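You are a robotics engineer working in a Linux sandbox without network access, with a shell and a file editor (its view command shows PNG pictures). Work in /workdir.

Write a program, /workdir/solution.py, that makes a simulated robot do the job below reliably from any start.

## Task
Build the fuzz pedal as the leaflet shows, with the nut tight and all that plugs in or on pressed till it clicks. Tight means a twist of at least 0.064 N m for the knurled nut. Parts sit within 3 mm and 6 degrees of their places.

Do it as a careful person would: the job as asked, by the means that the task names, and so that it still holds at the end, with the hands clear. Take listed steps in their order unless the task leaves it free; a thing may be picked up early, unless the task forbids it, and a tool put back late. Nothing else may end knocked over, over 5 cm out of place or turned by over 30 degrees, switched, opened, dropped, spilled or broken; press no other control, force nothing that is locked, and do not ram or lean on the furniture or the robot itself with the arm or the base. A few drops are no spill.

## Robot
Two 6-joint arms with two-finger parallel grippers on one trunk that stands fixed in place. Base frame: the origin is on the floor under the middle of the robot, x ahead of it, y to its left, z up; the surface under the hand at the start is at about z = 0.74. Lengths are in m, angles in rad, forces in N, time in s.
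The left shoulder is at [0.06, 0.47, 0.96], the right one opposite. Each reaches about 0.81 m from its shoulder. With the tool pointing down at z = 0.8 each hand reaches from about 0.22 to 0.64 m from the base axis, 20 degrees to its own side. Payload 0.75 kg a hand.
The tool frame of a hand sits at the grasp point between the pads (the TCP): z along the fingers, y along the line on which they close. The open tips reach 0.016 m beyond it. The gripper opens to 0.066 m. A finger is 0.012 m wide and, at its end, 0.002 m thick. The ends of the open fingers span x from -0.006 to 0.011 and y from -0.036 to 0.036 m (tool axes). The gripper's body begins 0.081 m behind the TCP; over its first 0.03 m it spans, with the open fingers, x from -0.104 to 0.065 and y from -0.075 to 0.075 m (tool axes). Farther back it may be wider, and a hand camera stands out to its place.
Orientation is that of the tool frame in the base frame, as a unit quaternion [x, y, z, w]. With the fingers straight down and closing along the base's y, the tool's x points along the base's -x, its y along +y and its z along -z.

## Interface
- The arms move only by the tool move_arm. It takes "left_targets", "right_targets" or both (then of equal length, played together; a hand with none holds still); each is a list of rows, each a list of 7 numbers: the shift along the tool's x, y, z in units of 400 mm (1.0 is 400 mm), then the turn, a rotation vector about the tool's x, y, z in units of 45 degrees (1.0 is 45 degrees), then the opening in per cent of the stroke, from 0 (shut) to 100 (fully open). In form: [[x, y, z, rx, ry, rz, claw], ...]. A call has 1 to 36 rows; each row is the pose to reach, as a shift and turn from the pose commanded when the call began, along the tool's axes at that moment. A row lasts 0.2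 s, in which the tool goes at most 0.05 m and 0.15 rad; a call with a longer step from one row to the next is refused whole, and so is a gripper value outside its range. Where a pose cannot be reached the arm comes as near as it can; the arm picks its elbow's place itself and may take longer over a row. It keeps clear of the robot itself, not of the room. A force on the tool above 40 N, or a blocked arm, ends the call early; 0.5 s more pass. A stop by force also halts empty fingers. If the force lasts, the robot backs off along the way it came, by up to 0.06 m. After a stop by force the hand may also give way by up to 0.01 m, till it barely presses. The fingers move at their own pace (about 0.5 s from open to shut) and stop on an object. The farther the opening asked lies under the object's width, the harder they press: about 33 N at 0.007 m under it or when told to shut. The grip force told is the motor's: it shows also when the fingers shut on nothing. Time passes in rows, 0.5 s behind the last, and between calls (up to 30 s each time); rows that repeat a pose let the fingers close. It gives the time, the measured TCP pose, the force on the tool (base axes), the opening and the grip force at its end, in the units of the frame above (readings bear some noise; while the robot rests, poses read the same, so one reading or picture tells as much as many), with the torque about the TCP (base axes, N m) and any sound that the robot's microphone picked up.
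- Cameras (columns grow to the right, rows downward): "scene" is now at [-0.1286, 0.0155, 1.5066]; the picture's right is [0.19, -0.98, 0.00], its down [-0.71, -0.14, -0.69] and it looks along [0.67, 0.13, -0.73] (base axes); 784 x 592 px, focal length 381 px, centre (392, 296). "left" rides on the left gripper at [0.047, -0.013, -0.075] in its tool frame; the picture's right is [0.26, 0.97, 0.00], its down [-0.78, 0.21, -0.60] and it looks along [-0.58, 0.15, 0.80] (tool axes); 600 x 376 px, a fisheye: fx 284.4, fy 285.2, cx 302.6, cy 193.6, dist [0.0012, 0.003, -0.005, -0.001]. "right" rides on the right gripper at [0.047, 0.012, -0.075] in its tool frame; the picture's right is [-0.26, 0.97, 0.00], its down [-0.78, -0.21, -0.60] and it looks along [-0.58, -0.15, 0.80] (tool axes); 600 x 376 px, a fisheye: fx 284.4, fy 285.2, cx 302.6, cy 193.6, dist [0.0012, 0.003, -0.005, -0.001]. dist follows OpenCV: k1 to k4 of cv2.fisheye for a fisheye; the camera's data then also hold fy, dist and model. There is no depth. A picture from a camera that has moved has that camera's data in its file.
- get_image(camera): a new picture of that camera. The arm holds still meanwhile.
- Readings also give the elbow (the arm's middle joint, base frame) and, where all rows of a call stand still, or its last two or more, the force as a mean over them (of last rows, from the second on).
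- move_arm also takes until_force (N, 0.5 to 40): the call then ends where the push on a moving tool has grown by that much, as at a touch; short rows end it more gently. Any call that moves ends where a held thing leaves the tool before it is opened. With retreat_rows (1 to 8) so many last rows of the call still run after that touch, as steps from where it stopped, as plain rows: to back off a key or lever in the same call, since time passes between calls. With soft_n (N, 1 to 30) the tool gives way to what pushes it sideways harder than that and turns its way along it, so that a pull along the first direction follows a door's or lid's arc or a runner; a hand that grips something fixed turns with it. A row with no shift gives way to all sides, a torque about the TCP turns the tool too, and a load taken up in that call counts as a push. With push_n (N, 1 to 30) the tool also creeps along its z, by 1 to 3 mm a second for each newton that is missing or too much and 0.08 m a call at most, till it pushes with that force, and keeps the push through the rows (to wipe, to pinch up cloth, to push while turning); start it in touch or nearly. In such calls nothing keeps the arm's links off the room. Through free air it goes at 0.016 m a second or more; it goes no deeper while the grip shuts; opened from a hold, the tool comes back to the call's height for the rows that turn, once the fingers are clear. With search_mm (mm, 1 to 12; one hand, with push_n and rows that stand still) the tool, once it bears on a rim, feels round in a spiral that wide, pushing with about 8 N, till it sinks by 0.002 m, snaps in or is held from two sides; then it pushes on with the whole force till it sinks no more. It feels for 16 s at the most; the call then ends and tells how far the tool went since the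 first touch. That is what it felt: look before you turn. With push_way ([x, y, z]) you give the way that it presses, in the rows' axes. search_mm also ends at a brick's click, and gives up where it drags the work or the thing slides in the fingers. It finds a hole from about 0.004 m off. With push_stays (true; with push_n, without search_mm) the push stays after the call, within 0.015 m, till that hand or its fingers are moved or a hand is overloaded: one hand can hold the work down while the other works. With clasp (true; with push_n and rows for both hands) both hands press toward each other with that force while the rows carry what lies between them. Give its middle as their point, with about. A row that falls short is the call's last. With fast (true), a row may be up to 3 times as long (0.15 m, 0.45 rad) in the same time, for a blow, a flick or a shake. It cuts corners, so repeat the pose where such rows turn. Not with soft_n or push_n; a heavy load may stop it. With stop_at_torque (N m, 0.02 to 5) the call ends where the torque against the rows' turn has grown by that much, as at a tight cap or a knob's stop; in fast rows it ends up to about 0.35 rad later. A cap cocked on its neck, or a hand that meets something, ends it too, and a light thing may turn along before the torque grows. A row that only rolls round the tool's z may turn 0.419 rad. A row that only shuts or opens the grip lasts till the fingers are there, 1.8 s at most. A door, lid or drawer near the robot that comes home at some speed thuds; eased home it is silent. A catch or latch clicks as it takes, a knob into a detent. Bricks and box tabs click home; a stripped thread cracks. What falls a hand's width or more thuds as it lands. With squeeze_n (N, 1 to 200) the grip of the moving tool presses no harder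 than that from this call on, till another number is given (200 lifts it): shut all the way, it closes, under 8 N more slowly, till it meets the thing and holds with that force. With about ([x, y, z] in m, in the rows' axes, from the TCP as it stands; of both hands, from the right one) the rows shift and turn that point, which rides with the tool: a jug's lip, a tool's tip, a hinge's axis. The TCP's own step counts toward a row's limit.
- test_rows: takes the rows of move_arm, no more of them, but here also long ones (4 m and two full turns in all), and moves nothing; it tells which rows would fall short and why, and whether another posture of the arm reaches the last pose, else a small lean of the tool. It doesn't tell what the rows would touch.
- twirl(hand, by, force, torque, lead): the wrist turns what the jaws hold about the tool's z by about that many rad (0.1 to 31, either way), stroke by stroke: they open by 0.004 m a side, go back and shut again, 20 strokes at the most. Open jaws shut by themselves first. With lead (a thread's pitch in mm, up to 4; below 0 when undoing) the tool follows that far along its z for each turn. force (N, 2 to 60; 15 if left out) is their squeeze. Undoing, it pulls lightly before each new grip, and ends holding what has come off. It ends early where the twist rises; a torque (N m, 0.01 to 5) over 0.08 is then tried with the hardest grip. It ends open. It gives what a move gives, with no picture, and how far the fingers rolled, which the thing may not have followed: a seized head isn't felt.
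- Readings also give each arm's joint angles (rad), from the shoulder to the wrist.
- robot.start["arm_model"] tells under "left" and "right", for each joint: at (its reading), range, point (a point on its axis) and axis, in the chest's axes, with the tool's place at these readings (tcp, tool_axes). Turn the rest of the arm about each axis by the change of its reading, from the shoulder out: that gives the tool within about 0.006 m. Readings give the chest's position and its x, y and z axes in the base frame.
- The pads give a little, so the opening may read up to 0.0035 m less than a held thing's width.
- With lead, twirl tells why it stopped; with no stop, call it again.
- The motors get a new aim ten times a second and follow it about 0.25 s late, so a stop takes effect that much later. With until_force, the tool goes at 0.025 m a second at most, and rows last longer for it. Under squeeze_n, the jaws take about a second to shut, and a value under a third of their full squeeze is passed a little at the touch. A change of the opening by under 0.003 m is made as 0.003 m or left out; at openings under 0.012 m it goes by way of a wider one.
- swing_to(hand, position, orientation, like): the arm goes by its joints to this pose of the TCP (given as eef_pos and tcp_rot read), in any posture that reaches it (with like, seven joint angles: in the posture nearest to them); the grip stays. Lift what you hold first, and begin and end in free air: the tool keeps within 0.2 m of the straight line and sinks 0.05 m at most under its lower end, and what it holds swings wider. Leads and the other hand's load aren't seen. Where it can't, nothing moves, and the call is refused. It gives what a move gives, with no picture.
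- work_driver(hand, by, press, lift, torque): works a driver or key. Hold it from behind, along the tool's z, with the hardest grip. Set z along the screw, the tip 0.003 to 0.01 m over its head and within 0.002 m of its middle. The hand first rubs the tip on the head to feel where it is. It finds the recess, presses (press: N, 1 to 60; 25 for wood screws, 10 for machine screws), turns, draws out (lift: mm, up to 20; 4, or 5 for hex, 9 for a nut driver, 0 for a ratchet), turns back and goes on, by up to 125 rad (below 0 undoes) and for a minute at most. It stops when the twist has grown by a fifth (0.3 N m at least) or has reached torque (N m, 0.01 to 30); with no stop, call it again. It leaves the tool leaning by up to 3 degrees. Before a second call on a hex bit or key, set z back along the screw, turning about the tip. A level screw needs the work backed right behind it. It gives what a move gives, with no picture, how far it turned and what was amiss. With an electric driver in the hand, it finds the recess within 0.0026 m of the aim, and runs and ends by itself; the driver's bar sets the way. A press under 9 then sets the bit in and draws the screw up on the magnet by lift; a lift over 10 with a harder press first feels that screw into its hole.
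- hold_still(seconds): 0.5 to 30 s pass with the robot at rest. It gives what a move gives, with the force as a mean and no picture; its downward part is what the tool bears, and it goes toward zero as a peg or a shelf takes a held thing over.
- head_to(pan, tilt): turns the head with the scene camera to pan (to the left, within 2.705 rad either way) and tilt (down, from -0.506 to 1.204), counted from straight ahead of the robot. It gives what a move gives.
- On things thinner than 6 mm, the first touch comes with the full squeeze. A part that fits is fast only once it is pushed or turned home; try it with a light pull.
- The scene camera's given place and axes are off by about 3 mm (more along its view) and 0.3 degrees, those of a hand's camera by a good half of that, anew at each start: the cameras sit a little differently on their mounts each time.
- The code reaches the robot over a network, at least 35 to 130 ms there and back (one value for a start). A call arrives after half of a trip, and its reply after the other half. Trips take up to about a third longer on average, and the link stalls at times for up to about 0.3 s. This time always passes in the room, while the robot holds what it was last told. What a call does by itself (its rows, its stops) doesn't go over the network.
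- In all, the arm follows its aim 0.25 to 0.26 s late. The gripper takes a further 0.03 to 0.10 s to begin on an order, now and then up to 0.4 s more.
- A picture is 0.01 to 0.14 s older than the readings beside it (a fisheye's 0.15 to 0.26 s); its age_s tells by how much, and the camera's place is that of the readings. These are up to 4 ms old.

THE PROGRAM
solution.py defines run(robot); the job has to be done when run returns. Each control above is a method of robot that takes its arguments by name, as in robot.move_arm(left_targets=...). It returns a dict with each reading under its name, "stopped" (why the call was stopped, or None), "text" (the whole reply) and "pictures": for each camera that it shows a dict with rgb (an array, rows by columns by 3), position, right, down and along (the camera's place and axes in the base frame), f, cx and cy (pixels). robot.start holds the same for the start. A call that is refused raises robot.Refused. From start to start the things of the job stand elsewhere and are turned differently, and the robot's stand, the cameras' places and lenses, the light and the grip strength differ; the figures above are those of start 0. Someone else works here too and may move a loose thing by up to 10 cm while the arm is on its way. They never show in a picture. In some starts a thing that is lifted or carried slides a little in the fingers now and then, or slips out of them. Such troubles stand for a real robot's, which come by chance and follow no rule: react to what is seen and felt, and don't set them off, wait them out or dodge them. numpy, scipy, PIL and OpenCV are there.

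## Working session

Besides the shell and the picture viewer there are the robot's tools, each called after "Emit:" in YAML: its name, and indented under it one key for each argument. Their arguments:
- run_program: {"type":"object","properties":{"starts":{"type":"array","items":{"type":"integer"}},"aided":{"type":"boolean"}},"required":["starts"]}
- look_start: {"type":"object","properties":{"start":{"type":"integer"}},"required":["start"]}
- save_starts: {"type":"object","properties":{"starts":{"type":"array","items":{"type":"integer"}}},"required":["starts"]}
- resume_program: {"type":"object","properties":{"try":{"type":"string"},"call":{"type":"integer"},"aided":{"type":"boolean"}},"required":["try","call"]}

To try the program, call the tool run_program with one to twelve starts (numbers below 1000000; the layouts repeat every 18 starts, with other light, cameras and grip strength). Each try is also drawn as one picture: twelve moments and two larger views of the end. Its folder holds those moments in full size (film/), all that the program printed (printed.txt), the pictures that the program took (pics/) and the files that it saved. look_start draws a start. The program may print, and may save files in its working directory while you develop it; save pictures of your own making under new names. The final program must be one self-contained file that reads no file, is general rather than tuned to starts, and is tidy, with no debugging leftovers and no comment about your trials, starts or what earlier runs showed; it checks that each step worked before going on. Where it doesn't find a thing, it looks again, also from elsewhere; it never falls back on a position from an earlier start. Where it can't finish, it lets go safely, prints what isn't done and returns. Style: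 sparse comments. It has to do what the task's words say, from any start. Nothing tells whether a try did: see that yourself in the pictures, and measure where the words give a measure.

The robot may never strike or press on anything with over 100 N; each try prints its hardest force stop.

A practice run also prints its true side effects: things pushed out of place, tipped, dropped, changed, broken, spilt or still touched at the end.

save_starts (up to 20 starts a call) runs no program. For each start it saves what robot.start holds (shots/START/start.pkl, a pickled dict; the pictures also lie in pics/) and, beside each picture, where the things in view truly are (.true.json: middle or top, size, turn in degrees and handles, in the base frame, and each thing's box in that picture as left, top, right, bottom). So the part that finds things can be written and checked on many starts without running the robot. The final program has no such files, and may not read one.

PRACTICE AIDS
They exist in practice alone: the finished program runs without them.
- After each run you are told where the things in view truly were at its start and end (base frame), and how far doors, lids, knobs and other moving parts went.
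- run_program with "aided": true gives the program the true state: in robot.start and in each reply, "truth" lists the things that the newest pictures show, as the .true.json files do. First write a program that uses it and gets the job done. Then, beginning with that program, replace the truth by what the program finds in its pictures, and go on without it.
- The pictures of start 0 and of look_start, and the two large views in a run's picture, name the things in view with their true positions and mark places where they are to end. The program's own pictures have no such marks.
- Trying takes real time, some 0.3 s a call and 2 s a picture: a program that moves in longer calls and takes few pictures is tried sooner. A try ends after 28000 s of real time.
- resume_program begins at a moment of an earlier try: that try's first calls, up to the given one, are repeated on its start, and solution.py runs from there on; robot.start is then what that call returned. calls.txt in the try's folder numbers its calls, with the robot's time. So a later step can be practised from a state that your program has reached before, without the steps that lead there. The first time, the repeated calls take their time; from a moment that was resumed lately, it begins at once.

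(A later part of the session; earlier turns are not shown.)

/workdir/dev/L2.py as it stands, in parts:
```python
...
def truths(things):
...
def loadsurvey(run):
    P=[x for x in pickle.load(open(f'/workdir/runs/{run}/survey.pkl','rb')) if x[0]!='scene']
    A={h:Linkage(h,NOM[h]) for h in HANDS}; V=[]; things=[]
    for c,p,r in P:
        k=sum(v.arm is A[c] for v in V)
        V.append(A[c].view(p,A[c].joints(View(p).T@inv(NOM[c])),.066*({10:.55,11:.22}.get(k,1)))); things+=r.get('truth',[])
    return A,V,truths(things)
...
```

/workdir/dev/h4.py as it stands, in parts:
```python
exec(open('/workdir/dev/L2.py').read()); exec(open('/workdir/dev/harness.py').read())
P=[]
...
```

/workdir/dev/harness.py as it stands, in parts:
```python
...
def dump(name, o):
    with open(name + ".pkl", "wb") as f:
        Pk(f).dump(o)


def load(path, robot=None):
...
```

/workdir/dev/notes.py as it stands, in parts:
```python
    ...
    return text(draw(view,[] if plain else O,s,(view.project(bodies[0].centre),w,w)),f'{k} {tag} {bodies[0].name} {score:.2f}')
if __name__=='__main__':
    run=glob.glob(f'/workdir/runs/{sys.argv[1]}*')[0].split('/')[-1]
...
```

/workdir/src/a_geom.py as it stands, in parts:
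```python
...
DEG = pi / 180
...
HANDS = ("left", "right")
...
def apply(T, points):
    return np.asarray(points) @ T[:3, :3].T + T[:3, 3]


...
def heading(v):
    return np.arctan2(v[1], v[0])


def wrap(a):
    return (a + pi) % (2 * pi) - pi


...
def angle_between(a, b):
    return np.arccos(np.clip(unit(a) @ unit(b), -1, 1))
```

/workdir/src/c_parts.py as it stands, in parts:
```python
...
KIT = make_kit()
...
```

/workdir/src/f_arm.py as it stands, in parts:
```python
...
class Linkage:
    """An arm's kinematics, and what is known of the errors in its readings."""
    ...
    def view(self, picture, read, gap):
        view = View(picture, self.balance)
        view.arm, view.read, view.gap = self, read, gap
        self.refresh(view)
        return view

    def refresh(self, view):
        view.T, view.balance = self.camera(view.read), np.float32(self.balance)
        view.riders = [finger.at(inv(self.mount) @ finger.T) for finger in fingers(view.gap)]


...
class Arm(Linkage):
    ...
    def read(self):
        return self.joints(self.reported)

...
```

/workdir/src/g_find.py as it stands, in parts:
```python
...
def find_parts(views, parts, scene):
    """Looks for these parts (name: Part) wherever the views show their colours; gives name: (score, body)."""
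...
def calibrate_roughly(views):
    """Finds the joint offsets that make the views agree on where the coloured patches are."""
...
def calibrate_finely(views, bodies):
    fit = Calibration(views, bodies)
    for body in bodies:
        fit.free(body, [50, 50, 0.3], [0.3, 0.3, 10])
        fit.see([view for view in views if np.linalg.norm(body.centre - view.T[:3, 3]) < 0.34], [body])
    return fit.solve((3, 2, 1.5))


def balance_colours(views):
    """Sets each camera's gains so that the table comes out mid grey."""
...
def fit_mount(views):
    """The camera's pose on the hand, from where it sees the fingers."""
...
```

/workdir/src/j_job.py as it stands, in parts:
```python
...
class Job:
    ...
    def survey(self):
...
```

Emit:
run_program:
  starts: [198,199,200,201,202,203,204,205,206]
  aided: true

```text
start 198: the program ran to its end; ended at 98 s after 59 calls; force stops 0; side effects: none; picture: runs/022_start198/film.png
truly, at the start (base frame, m): pedal base middle [0.441, 0.007, 0.75], turned -79.0 degrees; pedal cover middle [0.431, -0.1, 0.755], turned -86.0 degrees; switch washer middle [0.564, -0.158, 0.754], turned -86.0 degrees; circuit board middle [0.467, 0.1, 0.756], turned -98.0 degrees; pedal battery middle [0.597, 0.282, 0.748], turned -66.0 degrees; transistor middle [0.553, 0.138, 0.745], turned -74.0 degrees; transistor middle [0.325, 0.175, 0.745], turned 33.0 degrees; white jack socket middle [0.444, 0.162, 0.747], turned -116.0 degrees; black jack socket middle [0.609, 0.182, 0.747], turned -76.0 degrees; red potentiometer middle [0.49, 0.297, 0.748], turned 168.0 degrees; yellow potentiometer middle [0.601, 0.013, 0.748], turned -77.0 degrees; blue potentiometer middle [0.442, 0.202, 0.748], turned 172.0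 degrees; foot switch middle [0.288, 0.092, 0.748], turned 58.0 degrees; knurled nut middle [0.436, -0.19, 0.744], turned -104.0 degrees; red knob middle [0.567, -0.034, 0.748], turned 116.0 degrees; yellow knob middle [0.386, -0.247, 0.748], turned 43.0 degrees
truly, at the end (base frame, m): pedal base middle [0.441, 0.007, 0.75], turned -79.0 degrees; pedal cover middle [0.431, -0.1, 0.755], turned -86.0 degrees; switch washer middle [0.564, -0.158, 0.754], turned -86.0 degrees; circuit board middle [0.467, 0.1, 0.756], turned -98.0 degrees; pedal battery middle [0.597, 0.282, 0.748], turned -66.0 degrees; transistor middle [0.553, 0.138, 0.745], turned -74.0 degrees; transistor middle [0.325, 0.175, 0.745], turned 33.0 degrees; white jack socket middle [0.444, 0.162, 0.747], turned -116.0 degrees; black jack socket middle [0.609, 0.182, 0.747], turned -76.0 degrees; red potentiometer middle [0.49, 0.297, 0.748], turned 168.0 degrees; yellow potentiometer middle [0.601, 0.013, 0.748], turned -77.0 degrees; blue potentiometer middle [0.442, 0.202, 0.748], turned 172.0 degrees; foot switch middle [0.288, 0.092, 0.748], turned 58.0 degrees; knurled nut middle [0.436, -0.19, 0.744], turned -104.0 degrees; red knob middle [0.567, -0.034, 0.748], turned 116.0 degrees; yellow knob middle [0.386, -0.247, 0.748], turned 43.0 degrees

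start 199: the program ran to its end; ended at 97 s after 59 calls; force stops 0; side effects: none; picture: runs/022_start199/film.png
truly, at the start (base frame, m): pedal base middle [0.369, -0.064, 0.75], turned -90.0 degrees; pedal cover middle [0.392, -0.198, 0.755], turned -90.0 degrees; switch washer middle [0.466, -0.275, 0.754], turned -110.0 degrees; circuit board middle [0.406, 0.058, 0.756], turned -73.0 degrees; pedal battery middle [0.333, 0.248, 0.748], turned -78.0 degrees; transistor middle [0.3, 0.181, 0.745], turned 29.0 degrees; transistor middle [0.249, -0.018, 0.745], turned -103.0 degrees; white jack socket middle [0.241, 0.078, 0.747], turned -86.0 degrees; black jack socket middle [0.499, -0.073, 0.747], turned 12.0 degrees; red potentiometer middle [0.431, 0.159, 0.748], turned 116.0 degrees; yellow potentiometer middle [0.572, 0.145, 0.748], turned 90.0 degrees; blue potentiometer middle [0.475, 0.24, 0.748], turned 72.0 degrees; foot switch middle [0.54, -0.125, 0.748], turned -112.0 degrees; knurled nut middle [0.529, 0.062, 0.744], turned 125.0 degrees; red knob middle [0.404, -0.264, 0.748], turned -80.0 degrees; yellow knob middle [0.557, -0.187, 0.748], turned 92.0 degrees
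truly, at the end (base frame, m): pedal base middle [0.369, -0.064, 0.75], turned -90.0 degrees; pedal cover middle [0.392, -0.198, 0.755], turned -90.0 degrees; switch washer middle [0.466, -0.275, 0.754], turned -110.0 degrees; circuit board middle [0.406, 0.058, 0.756], turned -73.0 degrees; pedal battery middle [0.333, 0.248, 0.748], turned -78.0 degrees; transistor middle [0.3, 0.181, 0.745], turned 29.0 degrees; transistor middle [0.249, -0.018, 0.745], turned -103.0 degrees; white jack socket middle [0.241, 0.078, 0.747], turned -86.0 degrees; black jack socket middle [0.499, -0.073, 0.747], turned 12.0 degrees; red potentiometer middle [0.431, 0.159, 0.748], turned 116.0 degrees; yellow potentiometer middle [0.572, 0.145, 0.748], turned 90.0 degrees; blue potentiometer middle [0.475, 0.24, 0.748], turned 72.0 degrees; foot switch middle [0.54, -0.125, 0.748], turned -112.0 degrees; knurled nut middle [0.529, 0.062, 0.744], turned 125.0 degrees; red knob middle [0.404, -0.264, 0.748], turned -80.0 degrees; yellow knob middle [0.557, -0.187, 0.748], turned 92.0 degrees

start 200: the program ran to its end; ended at 97 s after 59 calls; force stops 0; side effects: none; picture: runs/022_start200/film.png
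truly, at the start (base frame, m): pedal base middle [0.41, 0.088, 0.75], turned -97.0 degrees; pedal cover middle [0.442, 0.002, 0.755], turned -90.0 degrees; switch washer middle [0.517, -0.076, 0.754], turned -85.0 degrees; circuit board middle [0.442, 0.218, 0.756], turned -90.0 degrees; pedal battery middle [0.295, 0.263, 0.748], turned 41.0 degrees; transistor middle [0.649, 0.382, 0.745], turned -173.0 degrees; transistor middle [0.481, 0.151, 0.745], turned 4.0 degrees; white jack socket middle [0.523, 0.165, 0.747], turned 28.0 degrees; black jack socket middle [0.562, 0.289, 0.747], turned 143.0 degrees; red potentiometer middle [0.53, 0.107, 0.748], turned 93.0 degrees; yellow potentiometer middle [0.333, 0.191, 0.748], turned -122.0 degrees; blue potentiometer middle [0.575, 0.236, 0.748], turned 140.0 degrees; foot switch middle [0.273, 0.123, 0.748], turned -126.0 degrees; knurled nut middle [0.572, 0.168, 0.744], turned 102.0 degrees; red knob middle [0.399, -0.09, 0.748], turned -148.0 degrees; yellow knob middle [0.584, -0.048, 0.748], turned 79.0 degrees
truly, at the end (base frame, m): pedal base middle [0.41, 0.088, 0.75], turned -97.0 degrees; pedal cover middle [0.442, 0.002, 0.755], turned -90.0 degrees; switch washer middle [0.517, -0.076, 0.754], turned -85.0 degrees; circuit board middle [0.442, 0.218, 0.756], turned -90.0 degrees; pedal battery middle [0.295, 0.263, 0.748], turned 41.0 degrees; transistor middle [0.649, 0.382, 0.745], turned -173.0 degrees; transistor middle [0.481, 0.151, 0.745], turned 4.0 degrees; white jack socket middle [0.523, 0.165, 0.747], turned 28.0 degrees; black jack socket middle [0.562, 0.289, 0.747], turned 143.0 degrees; red potentiometer middle [0.53, 0.107, 0.748], turned 93.0 degrees; yellow potentiometer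 middle [0.333, 0.191, 0.748], turned -122.0 degrees; blue potentiometer middle [0.575, 0.236, 0.748], turned 140.0 degrees; foot switch middle [0.273, 0.123, 0.748], turned -126.0 degrees; knurled nut middle [0.572, 0.168, 0.744], turned 102.0 degrees; red knob middle [0.399, -0.09, 0.748], turned -148.0 degrees; yellow knob middle [0.584, -0.048, 0.748], turned 79.0 degrees

start 201: the program ran to its end; ended at 96 s after 59 calls; force stops 0; side effects: none; picture: runs/022_start201/film.png
truly, at the start (base frame, m): pedal base middle [0.354, -0.371, 0.75], turned -85.0 degrees; pedal cover middle [0.442, -0.117, 0.755], turned 133.0 degrees; switch washer middle [0.566, -0.172, 0.754], turned -71.0 degrees; circuit board middle [0.505, 0.053, 0.756], turned -94.0 degrees; pedal battery middle [0.392, 0.145, 0.748], turned 130.0 degrees; transistor middle [0.587, 0.006, 0.745], turned 156.0 degrees; transistor middle [0.34, -0.127, 0.745], turned 99.0 degrees; white jack socket middle [0.363, 0.044, 0.747], turned 169.0 degrees; black jack socket middle [0.385, 0.232, 0.747], turned 30.0 degrees; red potentiometer middle [0.468, 0.168, 0.748], turned -31.0 degrees; yellow potentiometer middle [0.292, 0.158, 0.748], turned -163.0 degrees; blue potentiometer middle [0.292, -0.12, 0.748], turned -71.0 degrees; foot switch middle [0.53, 0.183, 0.748], turned 77.0 degrees; knurled nut middle [0.532, -0.354, 0.744], turned 118.0 degrees; red knob middle [0.464, -0.351, 0.748], turned -158.0 degrees; yellow knob middle [0.53, -0.259, 0.748], turned -102.0 degrees
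truly, at the end (base frame, m): pedal base middle [0.354, -0.371, 0.75], turned -85.0 degrees; pedal cover middle [0.442, -0.117, 0.755], turned 133.0 degrees; switch washer middle [0.566, -0.172, 0.754], turned -71.0 degrees; circuit board middle [0.505, 0.053, 0.756], turned -94.0 degrees; pedal battery middle [0.392, 0.145, 0.748], turned 130.0 degrees; transistor middle [0.587, 0.006, 0.745], turned 156.0 degrees; transistor middle [0.34, -0.127, 0.745], turned 99.0 degrees; white jack socket middle [0.363, 0.044, 0.747], turned 169.0 degrees; black jack socket middle [0.385, 0.232, 0.747], turned 30.0 degrees; red potentiometer middle [0.468, 0.168, 0.748], turned -31.0 degrees; yellow potentiometer middle [0.292, 0.158, 0.748], turned -163.0 degrees; blue potentiometer middle [0.292, -0.12, 0.748], turned -71.0 degrees; foot switch middle [0.53, 0.183, 0.748], turned 77.0 degrees; knurled nut middle [0.532, -0.354, 0.744], turned 118.0 degrees; red knob middle [0.464, -0.351, 0.748], turned -158.0 degrees; yellow knob middle [0.53, -0.259, 0.748], turned -102.0 degrees

start 202: the program ran to its end; ended at 94 s after 59 calls; force stops 0; side effects: none; picture: runs/022_start202/film.png
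truly, at the start (base frame, m): pedal base middle [0.444, -0.066, 0.75], turned -94.0 degrees; pedal cover middle [0.417, -0.171, 0.755], turned -89.0 degrees; switch washer middle [0.54, -0.268, 0.754], turned -100.0 degrees; circuit board middle [0.462, 0.056, 0.756], turned -85.0 degrees; pedal battery middle [0.605, -0.071, 0.748], turned 92.0 degrees; transistor middle [0.472, -0.006, 0.745], turned -82.0 degrees; transistor middle [0.592, 0.132, 0.745], turned -162.0 degrees; white jack socket middle [0.267, 0.071, 0.747], turned -168.0 degrees; black jack socket middle [0.459, 0.243, 0.747], turned 159.0 degrees; red potentiometer middle [0.297, -0.09, 0.748], turned 66.0 degrees; yellow potentiometer middle [0.493, 0.128, 0.748], turned -91.0 degrees; blue potentiometer middle [0.352, 0.189, 0.748], turned 126.0 degrees; foot switch middle [0.599, -0.142, 0.748], turned 2.0 degrees; knurled nut middle [0.296, -0.203, 0.744], turned 69.0 degrees; red knob middle [0.385, -0.284, 0.748], turned -82.0 degrees; yellow knob middle [0.433, -0.271, 0.748], turned -145.0 degrees
truly, at the end (base frame, m): pedal base middle [0.444, -0.066, 0.75], turned -94.0 degrees; pedal cover middle [0.417, -0.171, 0.755], turned -89.0 degrees; switch washer middle [0.54, -0.268, 0.754], turned -100.0 degrees; circuit board middle [0.462, 0.056, 0.756], turned -85.0 degrees; pedal battery middle [0.605, -0.071, 0.748], turned 92.0 degrees; transistor middle [0.472, -0.006, 0.745], turned -82.0 degrees; transistor middle [0.592, 0.132, 0.745], turned -162.0 degrees; white jack socket middle [0.267, 0.071, 0.747], turned -168.0 degrees; black jack socket middle [0.459, 0.243, 0.747], turned 159.0 degrees; red potentiometer middle [0.297, -0.09, 0.748], turned 66.0 degrees; yellow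 potentiometer middle [0.493, 0.128, 0.748], turned -91.0 degrees; blue potentiometer middle [0.352, 0.189, 0.748], turned 126.0 degrees; foot switch middle [0.599, -0.142, 0.748], turned 2.0 degrees; knurled nut middle [0.296, -0.203, 0.744], turned 69.0 degrees; red knob middle [0.385, -0.284, 0.748], turned -82.0 degrees; yellow knob middle [0.433, -0.271, 0.748], turned -145.0 degrees

start 203: the program ran to its end; ended at 94 s after 59 calls; force stops 0; side effects: none; picture: runs/022_start203/film.png
truly, at the start (base frame, m): pedal base middle [0.379, 0.014, 0.75], turned -95.0 degrees; pedal cover middle [0.445, -0.077, 0.755], turned -91.0 degrees; switch washer middle [0.438, -0.179, 0.754], turned -89.0 degrees; circuit board middle [0.544, 0.091, 0.756], turned -67.0 degrees; pedal battery middle [0.426, 0.26, 0.748], turned 15.0 degrees; transistor middle [0.322, 0.18, 0.745], turned -62.0 degrees; white jack socket middle [0.379, 0.161, 0.747], turned -46.0 degrees; black jack socket middle [0.539, 0.164, 0.747], turned -26.0 degrees; red potentiometer middle [0.346, -0.068, 0.748], turned -90.0 degrees; yellow potentiometer middle [0.269, 0.165, 0.748], turned -26.0 degrees; blue potentiometer middle [0.455, 0.367, 0.748], turned -1.0 degrees; foot switch middle [0.416, 0.153, 0.748], turned 92.0 degrees; knurled nut middle [0.574, -0.143, 0.744], turned -28.0 degrees; red knob middle [0.548, 0.02, 0.748], turned -177.0 degrees; yellow knob middle [0.381, -0.144, 0.748], turned 34.0 degrees; blue knob middle [0.321, -0.222, 0.748], turned -123.0 degrees
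truly, at the end (base frame, m): pedal base middle [0.379, 0.014, 0.75], turned -95.0 degrees; pedal cover middle [0.445, -0.077, 0.755], turned -91.0 degrees; switch washer middle [0.438, -0.179, 0.754], turned -89.0 degrees; circuit board middle [0.544, 0.091, 0.756], turned -67.0 degrees; pedal battery middle [0.426, 0.26, 0.748], turned 15.0 degrees; transistor middle [0.322, 0.18, 0.745], turned -62.0 degrees; transistor middle [0.599, 0.198, 0.745], turned -103.0 degrees; white jack socket middle [0.379, 0.161, 0.747], turned -46.0 degrees; black jack socket middle [0.539, 0.164, 0.747], turned -26.0 degrees; red potentiometer middle [0.346, -0.068, 0.748], turned -90.0 degrees; yellow potentiometer middle [0.269, 0.165, 0.748], turned -26.0 degrees; blue potentiometer middle [0.455, 0.367, 0.748], turned -1.0 degrees; foot switch middle [0.416, 0.153, 0.748], turned 92.0 degrees; knurled nut middle [0.574, -0.143, 0.744], turned -28.0 degrees; red knob middle [0.548, 0.02, 0.748], turned -177.0 degrees; yellow knob middle [0.381, -0.144, 0.748], turned 34.0 degrees

start 204: the program ran to its end; ended at 96 s after 59 calls; force stops 0; side effects: none; picture: runs/022_start204/film.png
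truly, at the start (base frame, m): pedal base middle [0.636, -0.188, 0.75], turned -180.0 degrees; pedal cover middle [0.579, -0.025, 0.755], turned -84.0 degrees; switch washer middle [0.554, -0.27, 0.754], turned -65.0 degrees; circuit board middle [0.529, 0.101, 0.756], turned -93.0 degrees; pedal battery middle [0.439, -0.08, 0.748], turned -71.0 degrees; transistor middle [0.44, 0.075, 0.745], turned -123.0 degrees; transistor middle [0.384, 0.252, 0.745], turned 56.0 degrees; white jack socket middle [0.437, 0.025, 0.747], turned 33.0 degrees; black jack socket middle [0.35, 0.031, 0.747], turned 53.0 degrees; red potentiometer middle [0.64, 0.053, 0.748], turned -13.0 degrees; yellow potentiometer middle [0.315, 0.199, 0.748], turned 81.0 degrees; blue potentiometer middle [0.35, 0.137, 0.748], turned 101.0 degrees; foot switch middle [0.575, 0.234, 0.748], turned -30.0 degrees; knurled nut middle [0.59, -0.328, 0.744], turned -137.0 degrees; red knob middle [0.373, -0.267, 0.748], turned -121.0 degrees; yellow knob middle [0.391, -0.214, 0.748], turned -141.0 degrees
truly, at the end (base frame, m): pedal base middle [0.636, -0.188, 0.75], turned -180.0 degrees; pedal cover middle [0.579, -0.025, 0.755], turned -84.0 degrees; switch washer middle [0.554, -0.27, 0.754], turned -65.0 degrees; circuit board middle [0.529, 0.101, 0.756], turned -93.0 degrees; pedal battery middle [0.439, -0.08, 0.748], turned -71.0 degrees; transistor middle [0.44, 0.075, 0.745], turned -123.0 degrees; transistor middle [0.384, 0.252, 0.745], turned 56.0 degrees; white jack socket middle [0.437, 0.025, 0.747], turned 33.0 degrees; black jack socket middle [0.35, 0.031, 0.747], turned 53.0 degrees; red potentiometer middle [0.64, 0.053, 0.748], turned -13.0 degrees; yellow potentiometer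 middle [0.315, 0.199, 0.748], turned 81.0 degrees; blue potentiometer middle [0.35, 0.137, 0.748], turned 101.0 degrees; foot switch middle [0.575, 0.234, 0.748], turned -30.0 degrees; knurled nut middle [0.59, -0.328, 0.744], turned -137.0 degrees; red knob middle [0.373, -0.267, 0.748], turned -121.0 degrees; yellow knob middle [0.391, -0.214, 0.748], turned -141.0 degrees

start 205: the program ran to its end; ended at 95 s after 59 calls; force stops 0; side effects: none; picture: runs/022_start205/film.png
truly, at the start (base frame, m): pedal base middle [0.527, -0.155, 0.75], turned 91.0 degrees; pedal cover middle [0.357, -0.318, 0.755], turned -174.0 degrees; switch washer middle [0.602, -0.27, 0.754], turned -125.0 degrees; circuit board middle [0.478, -0.051, 0.756], turned -60.0 degrees; pedal battery middle [0.557, 0.059, 0.748], turned -82.0 degrees; transistor middle [0.616, -0.014, 0.745], turned 66.0 degrees; transistor middle [0.305, 0.074, 0.745], turned 136.0 degrees; white jack socket middle [0.381, -0.15, 0.747], turned -171.0 degrees; black jack socket middle [0.379, 0.108, 0.747], turned 40.0 degrees; red potentiometer middle [0.582, -0.072, 0.748], turned 47.0 degrees; yellow potentiometer middle [0.376, -0.023, 0.748], turned -106.0 degrees; blue potentiometer middle [0.686, 0.151, 0.748], turned -22.0 degrees; foot switch middle [0.535, 0.134, 0.748], turned -146.0 degrees; knurled nut middle [0.463, -0.336, 0.744], turned -46.0 degrees; red knob middle [0.427, -0.285, 0.748], turned 125.0 degrees; yellow knob middle [0.434, -0.382, 0.748], turned -13.0 degrees
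truly, at the end (base frame, m): pedal base middle [0.527, -0.155, 0.75], turned 91.0 degrees; pedal cover middle [0.357, -0.318, 0.755], turned -174.0 degrees; switch washer middle [0.602, -0.27, 0.754], turned -125.0 degrees; circuit board middle [0.478, -0.051, 0.756], turned -60.0 degrees; pedal battery middle [0.557, 0.059, 0.748], turned -82.0 degrees; transistor middle [0.616, -0.014, 0.745], turned 66.0 degrees; transistor middle [0.305, 0.074, 0.745], turned 136.0 degrees; white jack socket middle [0.381, -0.15, 0.747], turned -171.0 degrees; black jack socket middle [0.379, 0.108, 0.747], turned 40.0 degrees; red potentiometer middle [0.582, -0.072, 0.748], turned 47.0 degrees; yellow potentiometer middle [0.376, -0.023, 0.748], turned -106.0 degrees; blue potentiometer middle [0.686, 0.151, 0.748], turned -22.0 degrees; foot switch middle [0.535, 0.134, 0.748], turned -146.0 degrees; knurled nut middle [0.463, -0.336, 0.744], turned -46.0 degrees; red knob middle [0.427, -0.285, 0.748], turned 125.0 degrees; yellow knob middle [0.434, -0.382, 0.748], turned -13.0 degrees

start 206: the program ran to its end; ended at 96 s after 59 calls; force stops 0; side effects: none; picture: runs/022_start206/film.png
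truly, at the start (base frame, m): pedal base middle [0.429, -0.166, 0.75], turned 93.0 degrees; pedal cover middle [0.458, -0.442, 0.755], turned 81.0 degrees; switch washer middle [0.525, -0.248, 0.754], turned -68.0 degrees; circuit board middle [0.391, -0.085, 0.756], turned -92.0 degrees; pedal battery middle [0.294, 0.145, 0.748], turned 37.0 degrees; transistor middle [0.487, 0.118, 0.745], turned -162.0 degrees; transistor middle [0.373, 0.033, 0.745], turned 119.0 degrees; white jack socket middle [0.421, 0.156, 0.747], turned 137.0 degrees; black jack socket middle [0.253, 0.056, 0.747], turned -95.0 degrees; red potentiometer middle [0.376, 0.123, 0.748], turned 81.0 degrees; yellow potentiometer middle [0.479, -0.009, 0.748], turned 22.0 degrees; blue potentiometer middle [0.544, -0.132, 0.748], turned -128.0 degrees; foot switch middle [0.431, 0.045, 0.748], turned 96.0 degrees; knurled nut middle [0.369, -0.36, 0.744], turned 112.0 degrees; red knob middle [0.392, -0.312, 0.748], turned 56.0 degrees; yellow knob middle [0.606, -0.41, 0.748], turned 111.0 degrees
truly, at the end (base frame, m): pedal base middle [0.429, -0.166, 0.75], turned 93.0 degrees; pedal cover middle [0.458, -0.442, 0.755], turned 81.0 degrees; switch washer middle [0.525, -0.248, 0.754], turned -68.0 degrees; circuit board middle [0.391, -0.085, 0.756], turned -92.0 degrees; pedal battery middle [0.294, 0.145, 0.748], turned 37.0 degrees; transistor middle [0.487, 0.118, 0.745], turned -162.0 degrees; transistor middle [0.373, 0.033, 0.745], turned 119.0 degrees; white jack socket middle [0.421, 0.156, 0.747], turned 137.0 degrees; black jack socket middle [0.253, 0.056, 0.747], turned -95.0 degrees; red potentiometer middle [0.376, 0.123, 0.748], turned 81.0 degrees; yellow potentiometer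 middle [0.479, -0.009, 0.748], turned 22.0 degrees; blue potentiometer middle [0.544, -0.132, 0.748], turned -128.0 degrees; foot switch middle [0.431, 0.045, 0.748], turned 96.0 degrees; knurled nut middle [0.369, -0.36, 0.744], turned 112.0 degrees; red knob middle [0.392, -0.312, 0.748], turned 56.0 degrees; yellow knob middle [0.606, -0.41, 0.748], turned 111.0 degrees
```

Emit:
run_program:
  starts: [207,208,209,210,211,212,213,214,215]
  aided: true

```text
start 207: the program ran to its end; ended at 95 s after 59 calls; force stops 0; side effects: none; picture: runs/023_start207/film.png
truly, at the start (base frame, m): pedal base middle [0.439, -0.051, 0.75], turned -20.0 degrees; pedal cover middle [0.312, -0.186, 0.755], turned 13.0 degrees; switch washer middle [0.531, -0.216, 0.754], turned -108.0 degrees; circuit board middle [0.473, 0.121, 0.756], turned -108.0 degrees; pedal battery middle [0.513, 0.208, 0.748], turned -96.0 degrees; transistor middle [0.325, 0.168, 0.745], turned -15.0 degrees; transistor middle [0.323, 0.057, 0.745], turned -142.0 degrees; white jack socket middle [0.297, 0.269, 0.747], turned 59.0 degrees; black jack socket middle [0.478, 0.282, 0.747], turned 77.0 degrees; red potentiometer middle [0.58, -0.113, 0.748], turned 82.0 degrees; yellow potentiometer middle [0.391, 0.202, 0.748], turned 154.0 degrees; blue potentiometer middle [0.443, 0.357, 0.748], turned -85.0 degrees; foot switch middle [0.567, 0.066, 0.748], turned -128.0 degrees; knurled nut middle [0.522, -0.05, 0.744], turned 97.0 degrees; red knob middle [0.399, -0.173, 0.748], turned 110.0 degrees; yellow knob middle [0.394, -0.243, 0.748], turned -1.0 degrees
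truly, at the end (base frame, m): pedal base middle [0.439, -0.051, 0.75], turned -20.0 degrees; pedal cover middle [0.312, -0.186, 0.755], turned 13.0 degrees; switch washer middle [0.531, -0.216, 0.754], turned -108.0 degrees; circuit board middle [0.473, 0.121, 0.756], turned -108.0 degrees; pedal battery middle [0.513, 0.208, 0.748], turned -96.0 degrees; transistor middle [0.325, 0.168, 0.745], turned -15.0 degrees; transistor middle [0.323, 0.057, 0.745], turned -142.0 degrees; white jack socket middle [0.297, 0.269, 0.747], turned 59.0 degrees; black jack socket middle [0.478, 0.282, 0.747], turned 77.0 degrees; red potentiometer middle [0.58, -0.113, 0.748], turned 82.0 degrees; yellow potentiometer middle [0.391, 0.202, 0.748], turned 154.0 degrees; blue potentiometer middle [0.443, 0.357, 0.748], turned -85.0 degrees; foot switch middle [0.567, 0.066, 0.748], turned -128.0 degrees; knurled nut middle [0.522, -0.05, 0.744], turned 97.0 degrees; red knob middle [0.399, -0.173, 0.748], turned 110.0 degrees; yellow knob middle [0.394, -0.243, 0.748], turned -1.0 degrees

start 208: the program ran to its end; ended at 94 s after 59 calls; force stops 0; side effects: none; picture: runs/023_start208/film.png
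truly, at the start (base frame, m): pedal base middle [0.392, -0.04, 0.75], turned -90.0 degrees; pedal cover middle [0.351, -0.206, 0.755], turned -176.0 degrees; switch washer middle [0.434, -0.156, 0.754], turned -111.0 degrees; circuit board middle [0.423, 0.036, 0.756], turned -86.0 degrees; pedal battery middle [0.427, 0.113, 0.748], turned 63.0 degrees; transistor middle [0.405, 0.175, 0.745], turned 64.0 degrees; transistor middle [0.306, 0.049, 0.745], turned -13.0 degrees; white jack socket middle [0.561, -0.074, 0.747], turned 174.0 degrees; black jack socket middle [0.531, 0.113, 0.747], turned 71.0 degrees; red potentiometer middle [0.27, 0.141, 0.748], turned 105.0 degrees; yellow potentiometer middle [0.504, -0.102, 0.748], turned -27.0 degrees; blue potentiometer middle [0.36, 0.183, 0.748], turned 95.0 degrees; foot switch middle [0.556, 0.259, 0.748], turned -46.0 degrees; knurled nut middle [0.58, -0.234, 0.744], turned 133.0 degrees; red knob middle [0.277, -0.063, 0.748], turned -2.0 degrees; yellow knob middle [0.507, -0.17, 0.748], turned -77.0 degrees
truly, at the end (base frame, m): pedal base middle [0.392, -0.04, 0.75], turned -90.0 degrees; pedal cover middle [0.351, -0.206, 0.755], turned -176.0 degrees; switch washer middle [0.434, -0.156, 0.754], turned -111.0 degrees; circuit board middle [0.423, 0.036, 0.756], turned -86.0 degrees; pedal battery middle [0.427, 0.113, 0.748], turned 63.0 degrees; transistor middle [0.405, 0.175, 0.745], turned 64.0 degrees; transistor middle [0.306, 0.049, 0.745], turned -13.0 degrees; white jack socket middle [0.561, -0.074, 0.747], turned 174.0 degrees; black jack socket middle [0.531, 0.113, 0.747], turned 71.0 degrees; red potentiometer middle [0.27, 0.141, 0.748], turned 105.0 degrees; yellow potentiometer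 middle [0.504, -0.102, 0.748], turned -27.0 degrees; blue potentiometer middle [0.36, 0.183, 0.748], turned 95.0 degrees; foot switch middle [0.556, 0.259, 0.748], turned -46.0 degrees; knurled nut middle [0.58, -0.234, 0.744], turned 133.0 degrees; red knob middle [0.277, -0.063, 0.748], turned -2.0 degrees; yellow knob middle [0.507, -0.17, 0.748], turned -77.0 degrees

start 209: the program ran to its end; ended at 97 s after 59 calls; force stops 0; side effects: none; picture: runs/023_start209/film.png
truly, at the start (base frame, m): pedal base middle [0.444, 0.069, 0.75], turned 65.0 degrees; pedal cover middle [0.49, -0.043, 0.755], turned -92.0 degrees; switch washer middle [0.654, -0.075, 0.754], turned -96.0 degrees; circuit board middle [0.49, 0.185, 0.756], turned -94.0 degrees; pedal battery middle [0.359, -0.046, 0.748], turned -26.0 degrees; transistor middle [0.354, 0.279, 0.745], turned -67.0 degrees; transistor middle [0.536, 0.271, 0.745], turned -79.0 degrees; white jack socket middle [0.588, 0.247, 0.747], turned -34.0 degrees; black jack socket middle [0.648, 0.264, 0.747], turned -84.0 degrees; red potentiometer middle [0.603, 0.141, 0.748], turned 67.0 degrees; yellow potentiometer middle [0.569, 0.335, 0.748], turned 158.0 degrees; blue potentiometer middle [0.372, 0.232, 0.748], turned -127.0 degrees; foot switch middle [0.318, 0.184, 0.748], turned -169.0 degrees; knurled nut middle [0.645, 0.051, 0.744], turned -124.0 degrees; red knob middle [0.622, -0.236, 0.748], turned -59.0 degrees; yellow knob middle [0.596, -0.004, 0.748], turned -65.0 degrees
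truly, at the end (base frame, m): pedal base middle [0.444, 0.069, 0.75], turned 65.0 degrees; pedal cover middle [0.49, -0.043, 0.755], turned -92.0 degrees; switch washer middle [0.654, -0.075, 0.754], turned -96.0 degrees; circuit board middle [0.49, 0.185, 0.756], turned -94.0 degrees; pedal battery middle [0.359, -0.046, 0.748], turned -26.0 degrees; transistor middle [0.536, 0.271, 0.745], turned -79.0 degrees; white jack socket middle [0.588, 0.247, 0.747], turned -34.0 degrees; black jack socket middle [0.648, 0.264, 0.747], turned -84.0 degrees; red potentiometer middle [0.603, 0.141, 0.748], turned 67.0 degrees; yellow potentiometer middle [0.569, 0.335, 0.748], turned 158.0 degrees; blue potentiometer middle [0.372, 0.232, 0.748], turned -127.0 degrees; foot switch middle [0.318, 0.184, 0.748], turned -169.0 degrees; knurled nut middle [0.645, 0.051, 0.744], turned -124.0 degrees; red knob middle [0.622, -0.236, 0.748], turned -59.0 degrees; yellow knob middle [0.596, -0.004, 0.748], turned -65.0 degrees; blue knob middle [0.362, -0.174, 0.748], turned -131.0 degrees

start 210: the program ran to its end; ended at 94 s after 59 calls; force stops 0; side effects: none; picture: runs/023_start210/film.png
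truly, at the start (base frame, m): pedal base middle [0.467, -0.163, 0.75], turned -89.0 degrees; pedal cover middle [0.492, -0.248, 0.755], turned -90.0 degrees; switch washer middle [0.46, -0.354, 0.754], turned -71.0 degrees; circuit board middle [0.477, -0.064, 0.756], turned -113.0 degrees; pedal battery middle [0.628, -0.106, 0.748], turned 50.0 degrees; transistor middle [0.398, 0.172, 0.745], turned 148.0 degrees; transistor middle [0.333, 0.132, 0.745], turned 168.0 degrees; white jack socket middle [0.574, -0.121, 0.747], turned 56.0 degrees; black jack socket middle [0.471, 0.159, 0.747], turned -50.0 degrees; red potentiometer middle [0.65, 0.123, 0.748], turned 19.0 degrees; yellow potentiometer middle [0.565, 0.083, 0.748], turned -156.0 degrees; blue potentiometer middle [0.477, 0.069, 0.748], turned -13.0 degrees; foot switch middle [0.34, 0.071, 0.748], turned -170.0 degrees; red knob middle [0.326, -0.272, 0.748], turned 88.0 degrees; yellow knob middle [0.542, -0.306, 0.748], turned 157.0 degrees; blue knob middle [0.625, -0.222, 0.748], turned -28.0 degrees
truly, at the end (base frame, m): pedal base middle [0.467, -0.163, 0.75], turned -89.0 degrees; pedal cover middle [0.492, -0.248, 0.755], turned -90.0 degrees; switch washer middle [0.46, -0.354, 0.754], turned -71.0 degrees; circuit board middle [0.477, -0.064, 0.756], turned -113.0 degrees; pedal battery middle [0.628, -0.106, 0.748], turned 50.0 degrees; transistor middle [0.333, 0.132, 0.745], turned 168.0 degrees; white jack socket middle [0.574, -0.121, 0.747], turned 56.0 degrees; black jack socket middle [0.471, 0.159, 0.747], turned -50.0 degrees; red potentiometer middle [0.65, 0.123, 0.748], turned 19.0 degrees; yellow potentiometer middle [0.565, 0.083, 0.748], turned -156.0 degrees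; blue potentiometer middle [0.477, 0.069, 0.748], turned -13.0 degrees; foot switch middle [0.34, 0.071, 0.748], turned -170.0 degrees; knurled nut middle [0.56, -0.422, 0.744], turned 158.0 degrees; red knob middle [0.326, -0.272, 0.748], turned 88.0 degrees; yellow knob middle [0.542, -0.306, 0.748], turned 157.0 degrees; blue knob middle [0.625, -0.222, 0.748], turned -28.0 degrees

start 211: the program ran to its end; ended at 95 s after 59 calls; force stops 0; side effects: none; picture: runs/023_start211/film.png
truly, at the start (base frame, m): pedal base middle [0.398, -0.12, 0.75], turned -90.0 degrees; pedal cover middle [0.42, -0.22, 0.755], turned -95.0 degrees; switch washer middle [0.471, -0.315, 0.754], turned -87.0 degrees; circuit board middle [0.42, -0.043, 0.756], turned -88.0 degrees; pedal battery middle [0.396, 0.1, 0.748], turned -49.0 degrees; transistor middle [0.237, 0.093, 0.745], turned 95.0 degrees; transistor middle [0.212, -0.039, 0.745], turned 36.0 degrees; white jack socket middle [0.425, 0.016, 0.747], turned 12.0 degrees; black jack socket middle [0.522, -0.018, 0.747], turned 18.0 degrees; red potentiometer middle [0.327, 0.025, 0.748], turned 157.0 degrees; yellow potentiometer middle [0.329, 0.11, 0.748], turned -12.0 degrees; blue potentiometer middle [0.246, 0.129, 0.748], turned -165.0 degrees; foot switch middle [0.516, -0.134, 0.748], turned -76.0 degrees; knurled nut middle [0.393, -0.287, 0.744], turned -19.0 degrees; red knob middle [0.431, -0.403, 0.748], turned 140.0 degrees; yellow knob middle [0.529, -0.265, 0.748], turned -113.0 degrees
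truly, at the end (base frame, m): pedal base middle [0.398, -0.12, 0.75], turned -90.0 degrees; pedal cover middle [0.42, -0.22, 0.755], turned -95.0 degrees; switch washer middle [0.471, -0.315, 0.754], turned -87.0 degrees; circuit board middle [0.42, -0.043, 0.756], turned -88.0 degrees; pedal battery middle [0.396, 0.1, 0.748], turned -49.0 degrees; transistor middle [0.237, 0.093, 0.745], turned 95.0 degrees; transistor middle [0.212, -0.039, 0.745], turned 36.0 degrees; white jack socket middle [0.425, 0.016, 0.747], turned 12.0 degrees; black jack socket middle [0.522, -0.018, 0.747], turned 18.0 degrees; red potentiometer middle [0.327, 0.025, 0.748], turned 157.0 degrees; yellow potentiometer middle [0.329, 0.11, 0.748], turned -12.0 degrees; blue potentiometer middle [0.246, 0.129, 0.748], turned -165.0 degrees; foot switch middle [0.516, -0.134, 0.748], turned -76.0 degrees; knurled nut middle [0.393, -0.287, 0.744], turned -19.0 degrees; red knob middle [0.431, -0.403, 0.748], turned 140.0 degrees; yellow knob middle [0.529, -0.265, 0.748], turned -113.0 degrees

start 212: the program ran to its end; ended at 99 s after 59 calls; force stops 0; side effects: none; picture: runs/023_start212/film.png
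truly, at the start (base frame, m): pedal base middle [0.448, -0.028, 0.75], turned -95.0 degrees; pedal cover middle [0.45, -0.141, 0.755], turned -92.0 degrees; switch washer middle [0.509, -0.262, 0.754], turned -94.0 degrees; circuit board middle [0.476, 0.103, 0.756], turned -90.0 degrees; pedal battery middle [0.286, 0.044, 0.748], turned -92.0 degrees; transistor middle [0.531, 0.194, 0.745], turned 131.0 degrees; white jack socket middle [0.515, 0.038, 0.747], turned -37.0 degrees; black jack socket middle [0.577, -0.105, 0.747], turned -117.0 degrees; red potentiometer middle [0.33, 0.216, 0.748], turned -110.0 degrees; yellow potentiometer middle [0.349, 0.061, 0.748], turned 174.0 degrees; blue potentiometer middle [0.38, 0.16, 0.748], turned -167.0 degrees; foot switch middle [0.337, -0.152, 0.748], turned -78.0 degrees; knurled nut middle [0.341, -0.257, 0.744], turned 126.0 degrees; red knob middle [0.453, -0.269, 0.748], turned -63.0 degrees; yellow knob middle [0.356, -0.205, 0.748], turned -82.0 degrees; blue knob middle [0.594, 0.069, 0.748], turned 138.0 degrees
truly, at the end (base frame, m): pedal base middle [0.448, -0.028, 0.75], turned -95.0 degrees; pedal cover middle [0.45, -0.141, 0.755], turned -92.0 degrees; switch washer middle [0.509, -0.262, 0.754], turned -94.0 degrees; circuit board middle [0.476, 0.103, 0.756], turned -90.0 degrees; pedal battery middle [0.286, 0.044, 0.748], turned -92.0 degrees; transistor middle [0.531, 0.194, 0.745], turned 131.0 degrees; transistor middle [0.61, 0.268, 0.745], turned 57.0 degrees; white jack socket middle [0.515, 0.038, 0.747], turned -37.0 degrees; black jack socket middle [0.577, -0.105, 0.747], turned -117.0 degrees; red potentiometer middle [0.33, 0.216, 0.748], turned -110.0 degrees; yellow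 potentiometer middle [0.349, 0.061, 0.748], turned 174.0 degrees; blue potentiometer middle [0.38, 0.16, 0.748], turned -167.0 degrees; foot switch middle [0.337, -0.152, 0.748], turned -78.0 degrees; knurled nut middle [0.341, -0.257, 0.744], turned 126.0 degrees; red knob middle [0.453, -0.269, 0.748], turned -63.0 degrees; yellow knob middle [0.356, -0.205, 0.748], turned -82.0 degrees

start 213: the program ran to its end; ended at 99 s after 59 calls; force stops 0; side effects: none; picture: runs/023_start213/film.png
truly, at the start (base frame, m): pedal base middle [0.287, -0.105, 0.75], turned 5.0 degrees; pedal cover middle [0.47, -0.148, 0.755], turned -91.0 degrees; switch washer middle [0.523, -0.236, 0.754], turned -73.0 degrees; circuit board middle [0.489, 0.093, 0.756], turned -98.0 degrees; pedal battery middle [0.416, 0.231, 0.748], turned 29.0 degrees; transistor middle [0.333, 0.167, 0.745], turned -110.0 degrees; transistor middle [0.446, -0.058, 0.745], turned -61.0 degrees; white jack socket middle [0.262, 0.092, 0.747], turned -18.0 degrees; black jack socket middle [0.494, 0.171, 0.747], turned 3.0 degrees; red potentiometer middle [0.579, 0.142, 0.748], turned 71.0 degrees; yellow potentiometer middle [0.433, 0.013, 0.748], turned -177.0 degrees; blue potentiometer middle [0.348, 0.078, 0.748], turned -52.0 degrees; foot switch middle [0.511, 0.239, 0.748], turned 83.0 degrees; knurled nut middle [0.549, -0.309, 0.744], turned 135.0 degrees; red knob middle [0.38, -0.076, 0.748], turned -177.0 degrees; yellow knob middle [0.435, -0.306, 0.748], turned -178.0 degrees
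truly, at the end (base frame, m): pedal base middle [0.287, -0.105, 0.75], turned 5.0 degrees; pedal cover middle [0.47, -0.148, 0.755], turned -91.0 degrees; switch washer middle [0.523, -0.236, 0.754], turned -73.0 degrees; circuit board middle [0.489, 0.093, 0.756], turned -98.0 degrees; pedal battery middle [0.416, 0.231, 0.748], turned 29.0 degrees; transistor middle [0.333, 0.167, 0.745], turned -110.0 degrees; transistor middle [0.446, -0.058, 0.745], turned -61.0 degrees; white jack socket middle [0.262, 0.092, 0.747], turned -18.0 degrees; black jack socket middle [0.494, 0.171, 0.747], turned 3.0 degrees; red potentiometer middle [0.579, 0.142, 0.748], turned 71.0 degrees; yellow potentiometer middle [0.433, 0.013, 0.748], turned -177.0 degrees; blue potentiometer middle [0.348, 0.078, 0.748], turned -52.0 degrees; foot switch middle [0.511, 0.239, 0.748], turned 83.0 degrees; knurled nut middle [0.549, -0.309, 0.744], turned 135.0 degrees; red knob middle [0.38, -0.076, 0.748], turned -177.0 degrees; yellow knob middle [0.435, -0.306, 0.748], turned -178.0 degrees

start 214: the program ran to its end; ended at 95 s after 59 calls; force stops 0; side effects: none; picture: runs/023_start214/film.png
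truly, at the start (base frame, m): pedal base middle [0.442, -0.09, 0.75], turned -90.0 degrees; pedal cover middle [0.44, -0.18, 0.755], turned -81.0 degrees; switch washer middle [0.491, -0.258, 0.754], turned -85.0 degrees; circuit board middle [0.433, 0.014, 0.756], turned -110.0 degrees; pedal battery middle [0.279, -0.038, 0.748], turned 138.0 degrees; transistor middle [0.475, 0.175, 0.745], turned -37.0 degrees; transistor middle [0.534, 0.142, 0.745], turned 10.0 degrees; white jack socket middle [0.319, 0.076, 0.747], turned 12.0 degrees; black jack socket middle [0.371, 0.168, 0.747], turned 139.0 degrees; red potentiometer middle [0.562, -0.042, 0.748], turned 34.0 degrees; yellow potentiometer middle [0.426, 0.105, 0.748], turned 38.0 degrees; blue potentiometer middle [0.558, 0.034, 0.748], turned -69.0 degrees; foot switch middle [0.567, 0.222, 0.748], turned -1.0 degrees; knurled nut middle [0.371, -0.267, 0.744], turned -155.0 degrees; red knob middle [0.499, -0.323, 0.748], turned 142.0 degrees; yellow knob middle [0.549, -0.151, 0.748], turned -51.0 degrees
truly, at the end (base frame, m): pedal base middle [0.442, -0.09, 0.75], turned -90.0 degrees; pedal cover middle [0.44, -0.18, 0.755], turned -81.0 degrees; circuit board middle [0.433, 0.014, 0.756], turned -110.0 degrees; pedal battery middle [0.279, -0.038, 0.748], turned 138.0 degrees; transistor middle [0.475, 0.175, 0.745], turned -37.0 degrees; transistor middle [0.534, 0.142, 0.745], turned 10.0 degrees; white jack socket middle [0.319, 0.076, 0.747], turned 12.0 degrees; black jack socket middle [0.371, 0.168, 0.747], turned 139.0 degrees; red potentiometer middle [0.562, -0.042, 0.748], turned 34.0 degrees; yellow potentiometer middle [0.426, 0.105, 0.748], turned 38.0 degrees; blue potentiometer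 middle [0.558, 0.034, 0.748], turned -69.0 degrees; foot switch middle [0.567, 0.222, 0.748], turned -1.0 degrees; knurled nut middle [0.371, -0.267, 0.744], turned -155.0 degrees; red knob middle [0.499, -0.323, 0.748], turned 142.0 degrees; yellow knob middle [0.549, -0.151, 0.748], turned -51.0 degrees; blue knob middle [0.324, -0.237, 0.748], turned -50.0 degrees

start 215: the program ran to its end; ended at 97 s after 59 calls; force stops 0; side effects: none; picture: runs/023_start215/film.png
truly, at the start (base frame, m): pedal base middle [0.451, -0.074, 0.75], turned -87.0 degrees; pedal cover middle [0.457, -0.169, 0.755], turned -103.0 degrees; switch washer middle [0.479, -0.266, 0.754], turned -104.0 degrees; circuit board middle [0.404, 0.047, 0.756], turned -109.0 degrees; pedal battery middle [0.339, 0.191, 0.748], turned -31.0 degrees; transistor middle [0.256, 0.067, 0.745], turned 109.0 degrees; white jack socket middle [0.511, 0.061, 0.747], turned 24.0 degrees; black jack socket middle [0.451, 0.13, 0.747], turned 175.0 degrees; red potentiometer middle [0.503, 0.17, 0.748], turned 0.0 degrees; yellow potentiometer middle [0.271, 0.024, 0.748], turned 14.0 degrees; blue potentiometer middle [0.377, -0.261, 0.748], turned 55.0 degrees; foot switch middle [0.333, -0.035, 0.748], turned 96.0 degrees; knurled nut middle [0.451, -0.339, 0.744], turned 49.0 degrees; red knob middle [0.328, -0.334, 0.748], turned -97.0 degrees; yellow knob middle [0.561, -0.284, 0.748], turned 81.0 degrees; blue knob middle [0.262, -0.091, 0.748], turned 51.0 degrees
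truly, at the end (base frame, m): pedal base middle [0.451, -0.074, 0.75], turned -87.0 degrees; pedal cover middle [0.457, -0.169, 0.755], turned -103.0 degrees; switch washer middle [0.479, -0.266, 0.754], turned -104.0 degrees; circuit board middle [0.404, 0.047, 0.756], turned -109.0 degrees; pedal battery middle [0.339, 0.191, 0.748], turned -31.0 degrees; transistor middle [0.256, 0.067, 0.745], turned 109.0 degrees; transistor middle [0.582, -0.042, 0.745], turned -108.0 degrees; white jack socket middle [0.511, 0.061, 0.747], turned 24.0 degrees; black jack socket middle [0.451, 0.13, 0.747], turned 175.0 degrees; red potentiometer middle [0.503, 0.17, 0.748], turned 0.0 degrees; yellow potentiometer middle [0.271, 0.024, 0.748], turned 14.0 degrees; blue potentiometer middle [0.377, -0.261, 0.748], turned 55.0 degrees; foot switch middle [0.333, -0.035, 0.748], turned 96.0 degrees; knurled nut middle [0.451, -0.339, 0.744], turned 49.0 degrees; red knob middle [0.328, -0.334, 0.748], turned -97.0 degrees; yellow knob middle [0.561, -0.284, 0.748], turned 81.0 degrees
```

```bash
cd /workdir && cat > dev/ts2.py <<'E'
exec(open('/workdir/dev/L2.py').read())
def prepared(n):
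    run=glob.glob(f'/workdir/runs/02[23]_start{198+n}')[0]
    out,mounts,things=pickle.load(open(run+'/survey.pkl','rb'))
    A={h:Linkage(h,mounts[h]) for h in HANDS}; c=f'/workdir/cache/cal{n}.pkl'
    if os.path.exists(c):
        for h,v in pickle.load(open(c,'rb')).items(): A[h].mount,A[h].offsets,A[h].balance=v[:3]
        V=[A[h].view(p,r,g) for h,p,r,g in out]
        for v,T in zip(V,v[3]): v.T=T
    else:
        V=[]
        for h,arm in A.items():
            own=[arm.view(p,r,g) for k,p,r,g in out if k==h]
            arm.balance=balance_colours(own); arm.refresh(own[0]); arm.mount=fit_mount(own[:8])
            V+=[arm.view(v.picture,v.read,v.gap) for v in own]
        calibrate_roughly(V)
        pickle.dump({h:(a.mount,a.offsets,a.balance,[v.T for v in V]) for h,a in A.items()},open(c,'wb'))
    return A,V,truths(things)
def report(n,F,TR):
    def near(n,b):
        c=[T for k,T in TR if k==n.replace('2','1')]
        return min(c,key=lambda T:np.linalg.norm(T[:3,3]-b.T[:3,3])) if c else None
    D=[(b.centre-apply(near(k,b),b.model.centre))*1000 for k,(s,b) in F.items() if near(k,b) is not None]
    common=np.median(D,0); out=[]; low=[]
    for k in KIT:
        if k not in F: out.append(f'{k} MISSING'); continue
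        s,b=F[k]; T=near(k,b)
        if T is None: out.append(f'{k} {s:.2f} (no truth)'); continue
        d=(b.centre-apply(T,b.model.centre))*1000-common
        ang=angle_between(b.T[:3,2],T[:3,2])/DEG; yaw=wrap(heading(b.T[:3,1])-heading(T[:3,1]))/DEG if T[2,2]>.9 and KIT[k].turns and 'knob' not in k else 0
        if np.linalg.norm(d)>4 or ang>8 or abs(yaw)>8: out.append(f'{k} {s:.2f} BAD {d.round()} {ang:.0f} {yaw:.0f}')
        elif s<.45: low.append(f'{k} {s:.2f}')
    print(n,'; '.join(out),'| low:',', '.join(low),flush=True)
if __name__=='__main__':
    for n in map(int,sys.argv[1:]):
        A,V,TR=prepared(n); t0=time.time(); F=find_parts(V,KIT,[])
        calibrate_finely(V,[b for s,b in F.values() if s>.4])
        report(n,F,TR)
        pickle.dump(({k:(s,b.T) for k,(s,b) in F.items()},{h:a.offsets for h,a in A.items()},[v.T for v in V]),open(f'/workdir/cache/found{n}.pkl','wb'))
E
cat > dev/par.sh <<'E'
#!/bin/bash
export OMP_NUM_THREADS=1; cd /workdir
python3 $1 0 2 4 6 8 10 12 14 16 > /tmp/pa 2>&1 & python3 $1 1 3 5 7 9 11 13 15 17 > /tmp/pb 2>&1; wait; cat /tmp/pa /tmp/pb | sort -s -n
E
chmod +x dev/par.sh; time dev/par.sh dev/ts2.py
```

```text
0 cap 0.65 (no truth); black jack 0.68 BAD [-0.  3.  0.] 0 -180 | low: battery 0.42
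1 cap 0.62 (no truth); transistor 2 0.41 BAD [-0. -0.  2.] 93 0; blue knob 0.71 (no truth) | low: board 0.42, white jack 0.43
2 cap 0.61 (no truth); yellow knob MISSING; red knob MISSING | low: washer 0.35
3 base 0.65 BAD [ 4. -0.  0.] 0 1; nut 0.79 BAD [4. 2. 0.] 0 0; cap 0.65 (no truth); red knob MISSING | low: washer 0.43
4 cap 0.59 (no truth); red knob MISSING | low: 
5 cap 0.68 (no truth) | low: battery 0.40
6 base 0.49 BAD [ 0.  7. -2.] 1 2; board 0.54 BAD [ -4.  -7. -14.] 2 1; switch MISSING; cover 0.42 BAD [-15.   3.  -1.] 2 1; washer MISSING; nut 0.42 BAD [5. 6. 0.] 0 0; cap 0.44 (no truth); transistor 1 MISSING; transistor 2 MISSING; white jack 0.35 BAD [ 118. -285.    0.] 0 38; black jack MISSING; blue pot MISSING; blue knob MISSING; yellow pot MISSING; red pot 0.38 BAD [-22.   2.   0.] 3 0 | low: battery 0.43
7 transistor 2 0.38 BAD [-5. -1. -0.] 5 0; yellow knob MISSING | low: washer 0.41
8 base 0.63 BAD [ 1. -5.  1.] 1 0; board 0.42 BAD [-0. -4.  5.] 1 -0; cover MISSING; washer MISSING; nut MISSING; cap 0.44 (no truth); blue knob MISSING; yellow pot 0.37 BAD [4. 4. 1.] 2 0; yellow knob 0.62 BAD [  8. -11.   0.] 1 0; red knob MISSING | low: switch 0.39, transistor 2 0.31
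9 switch 0.38 BAD [-6. -0. -0.] 0 0; cap 0.67 (no truth) | low: washer 0.40
10 cap 0.72 (no truth); white jack 0.32 BAD [11.  6.  0.] 0 8; red knob MISSING | low: 
11 washer 0.38 BAD [-5.  1.  0.] 1 0 | low: battery 0.41
12 blue knob MISSING | low: washer 0.43, cap 0.43, white jack 0.40
13 transistor 1 0.65 BAD [3. 3. 0.] 2 0; blue pot MISSING; blue knob 0.65 BAD [-32. 207.   1.] 93 0 | low: 
14 washer MISSING; cap 0.65 (no truth); black jack 0.63 BAD [ 0.  1. -0.] 1 180 | low: switch 0.40
15 battery MISSING; switch MISSING; washer MISSING; cap 0.69 (no truth); white jack 0.30 BAD [ 259. -325.    4.] 90 126 | low: transistor 2 0.31
16 cap 0.75 (no truth); yellow knob MISSING | low: switch 0.39, nut 0.41
17 cap 0.74 (no truth); red pot MISSING; red knob 0.68 BAD [164. 504.   1.] 92 0 | low: washer 0.45, transistor 2 0.33, white jack 0.45
real	6m46.536s
user	12m50.296s
sys	0m0.581s
```

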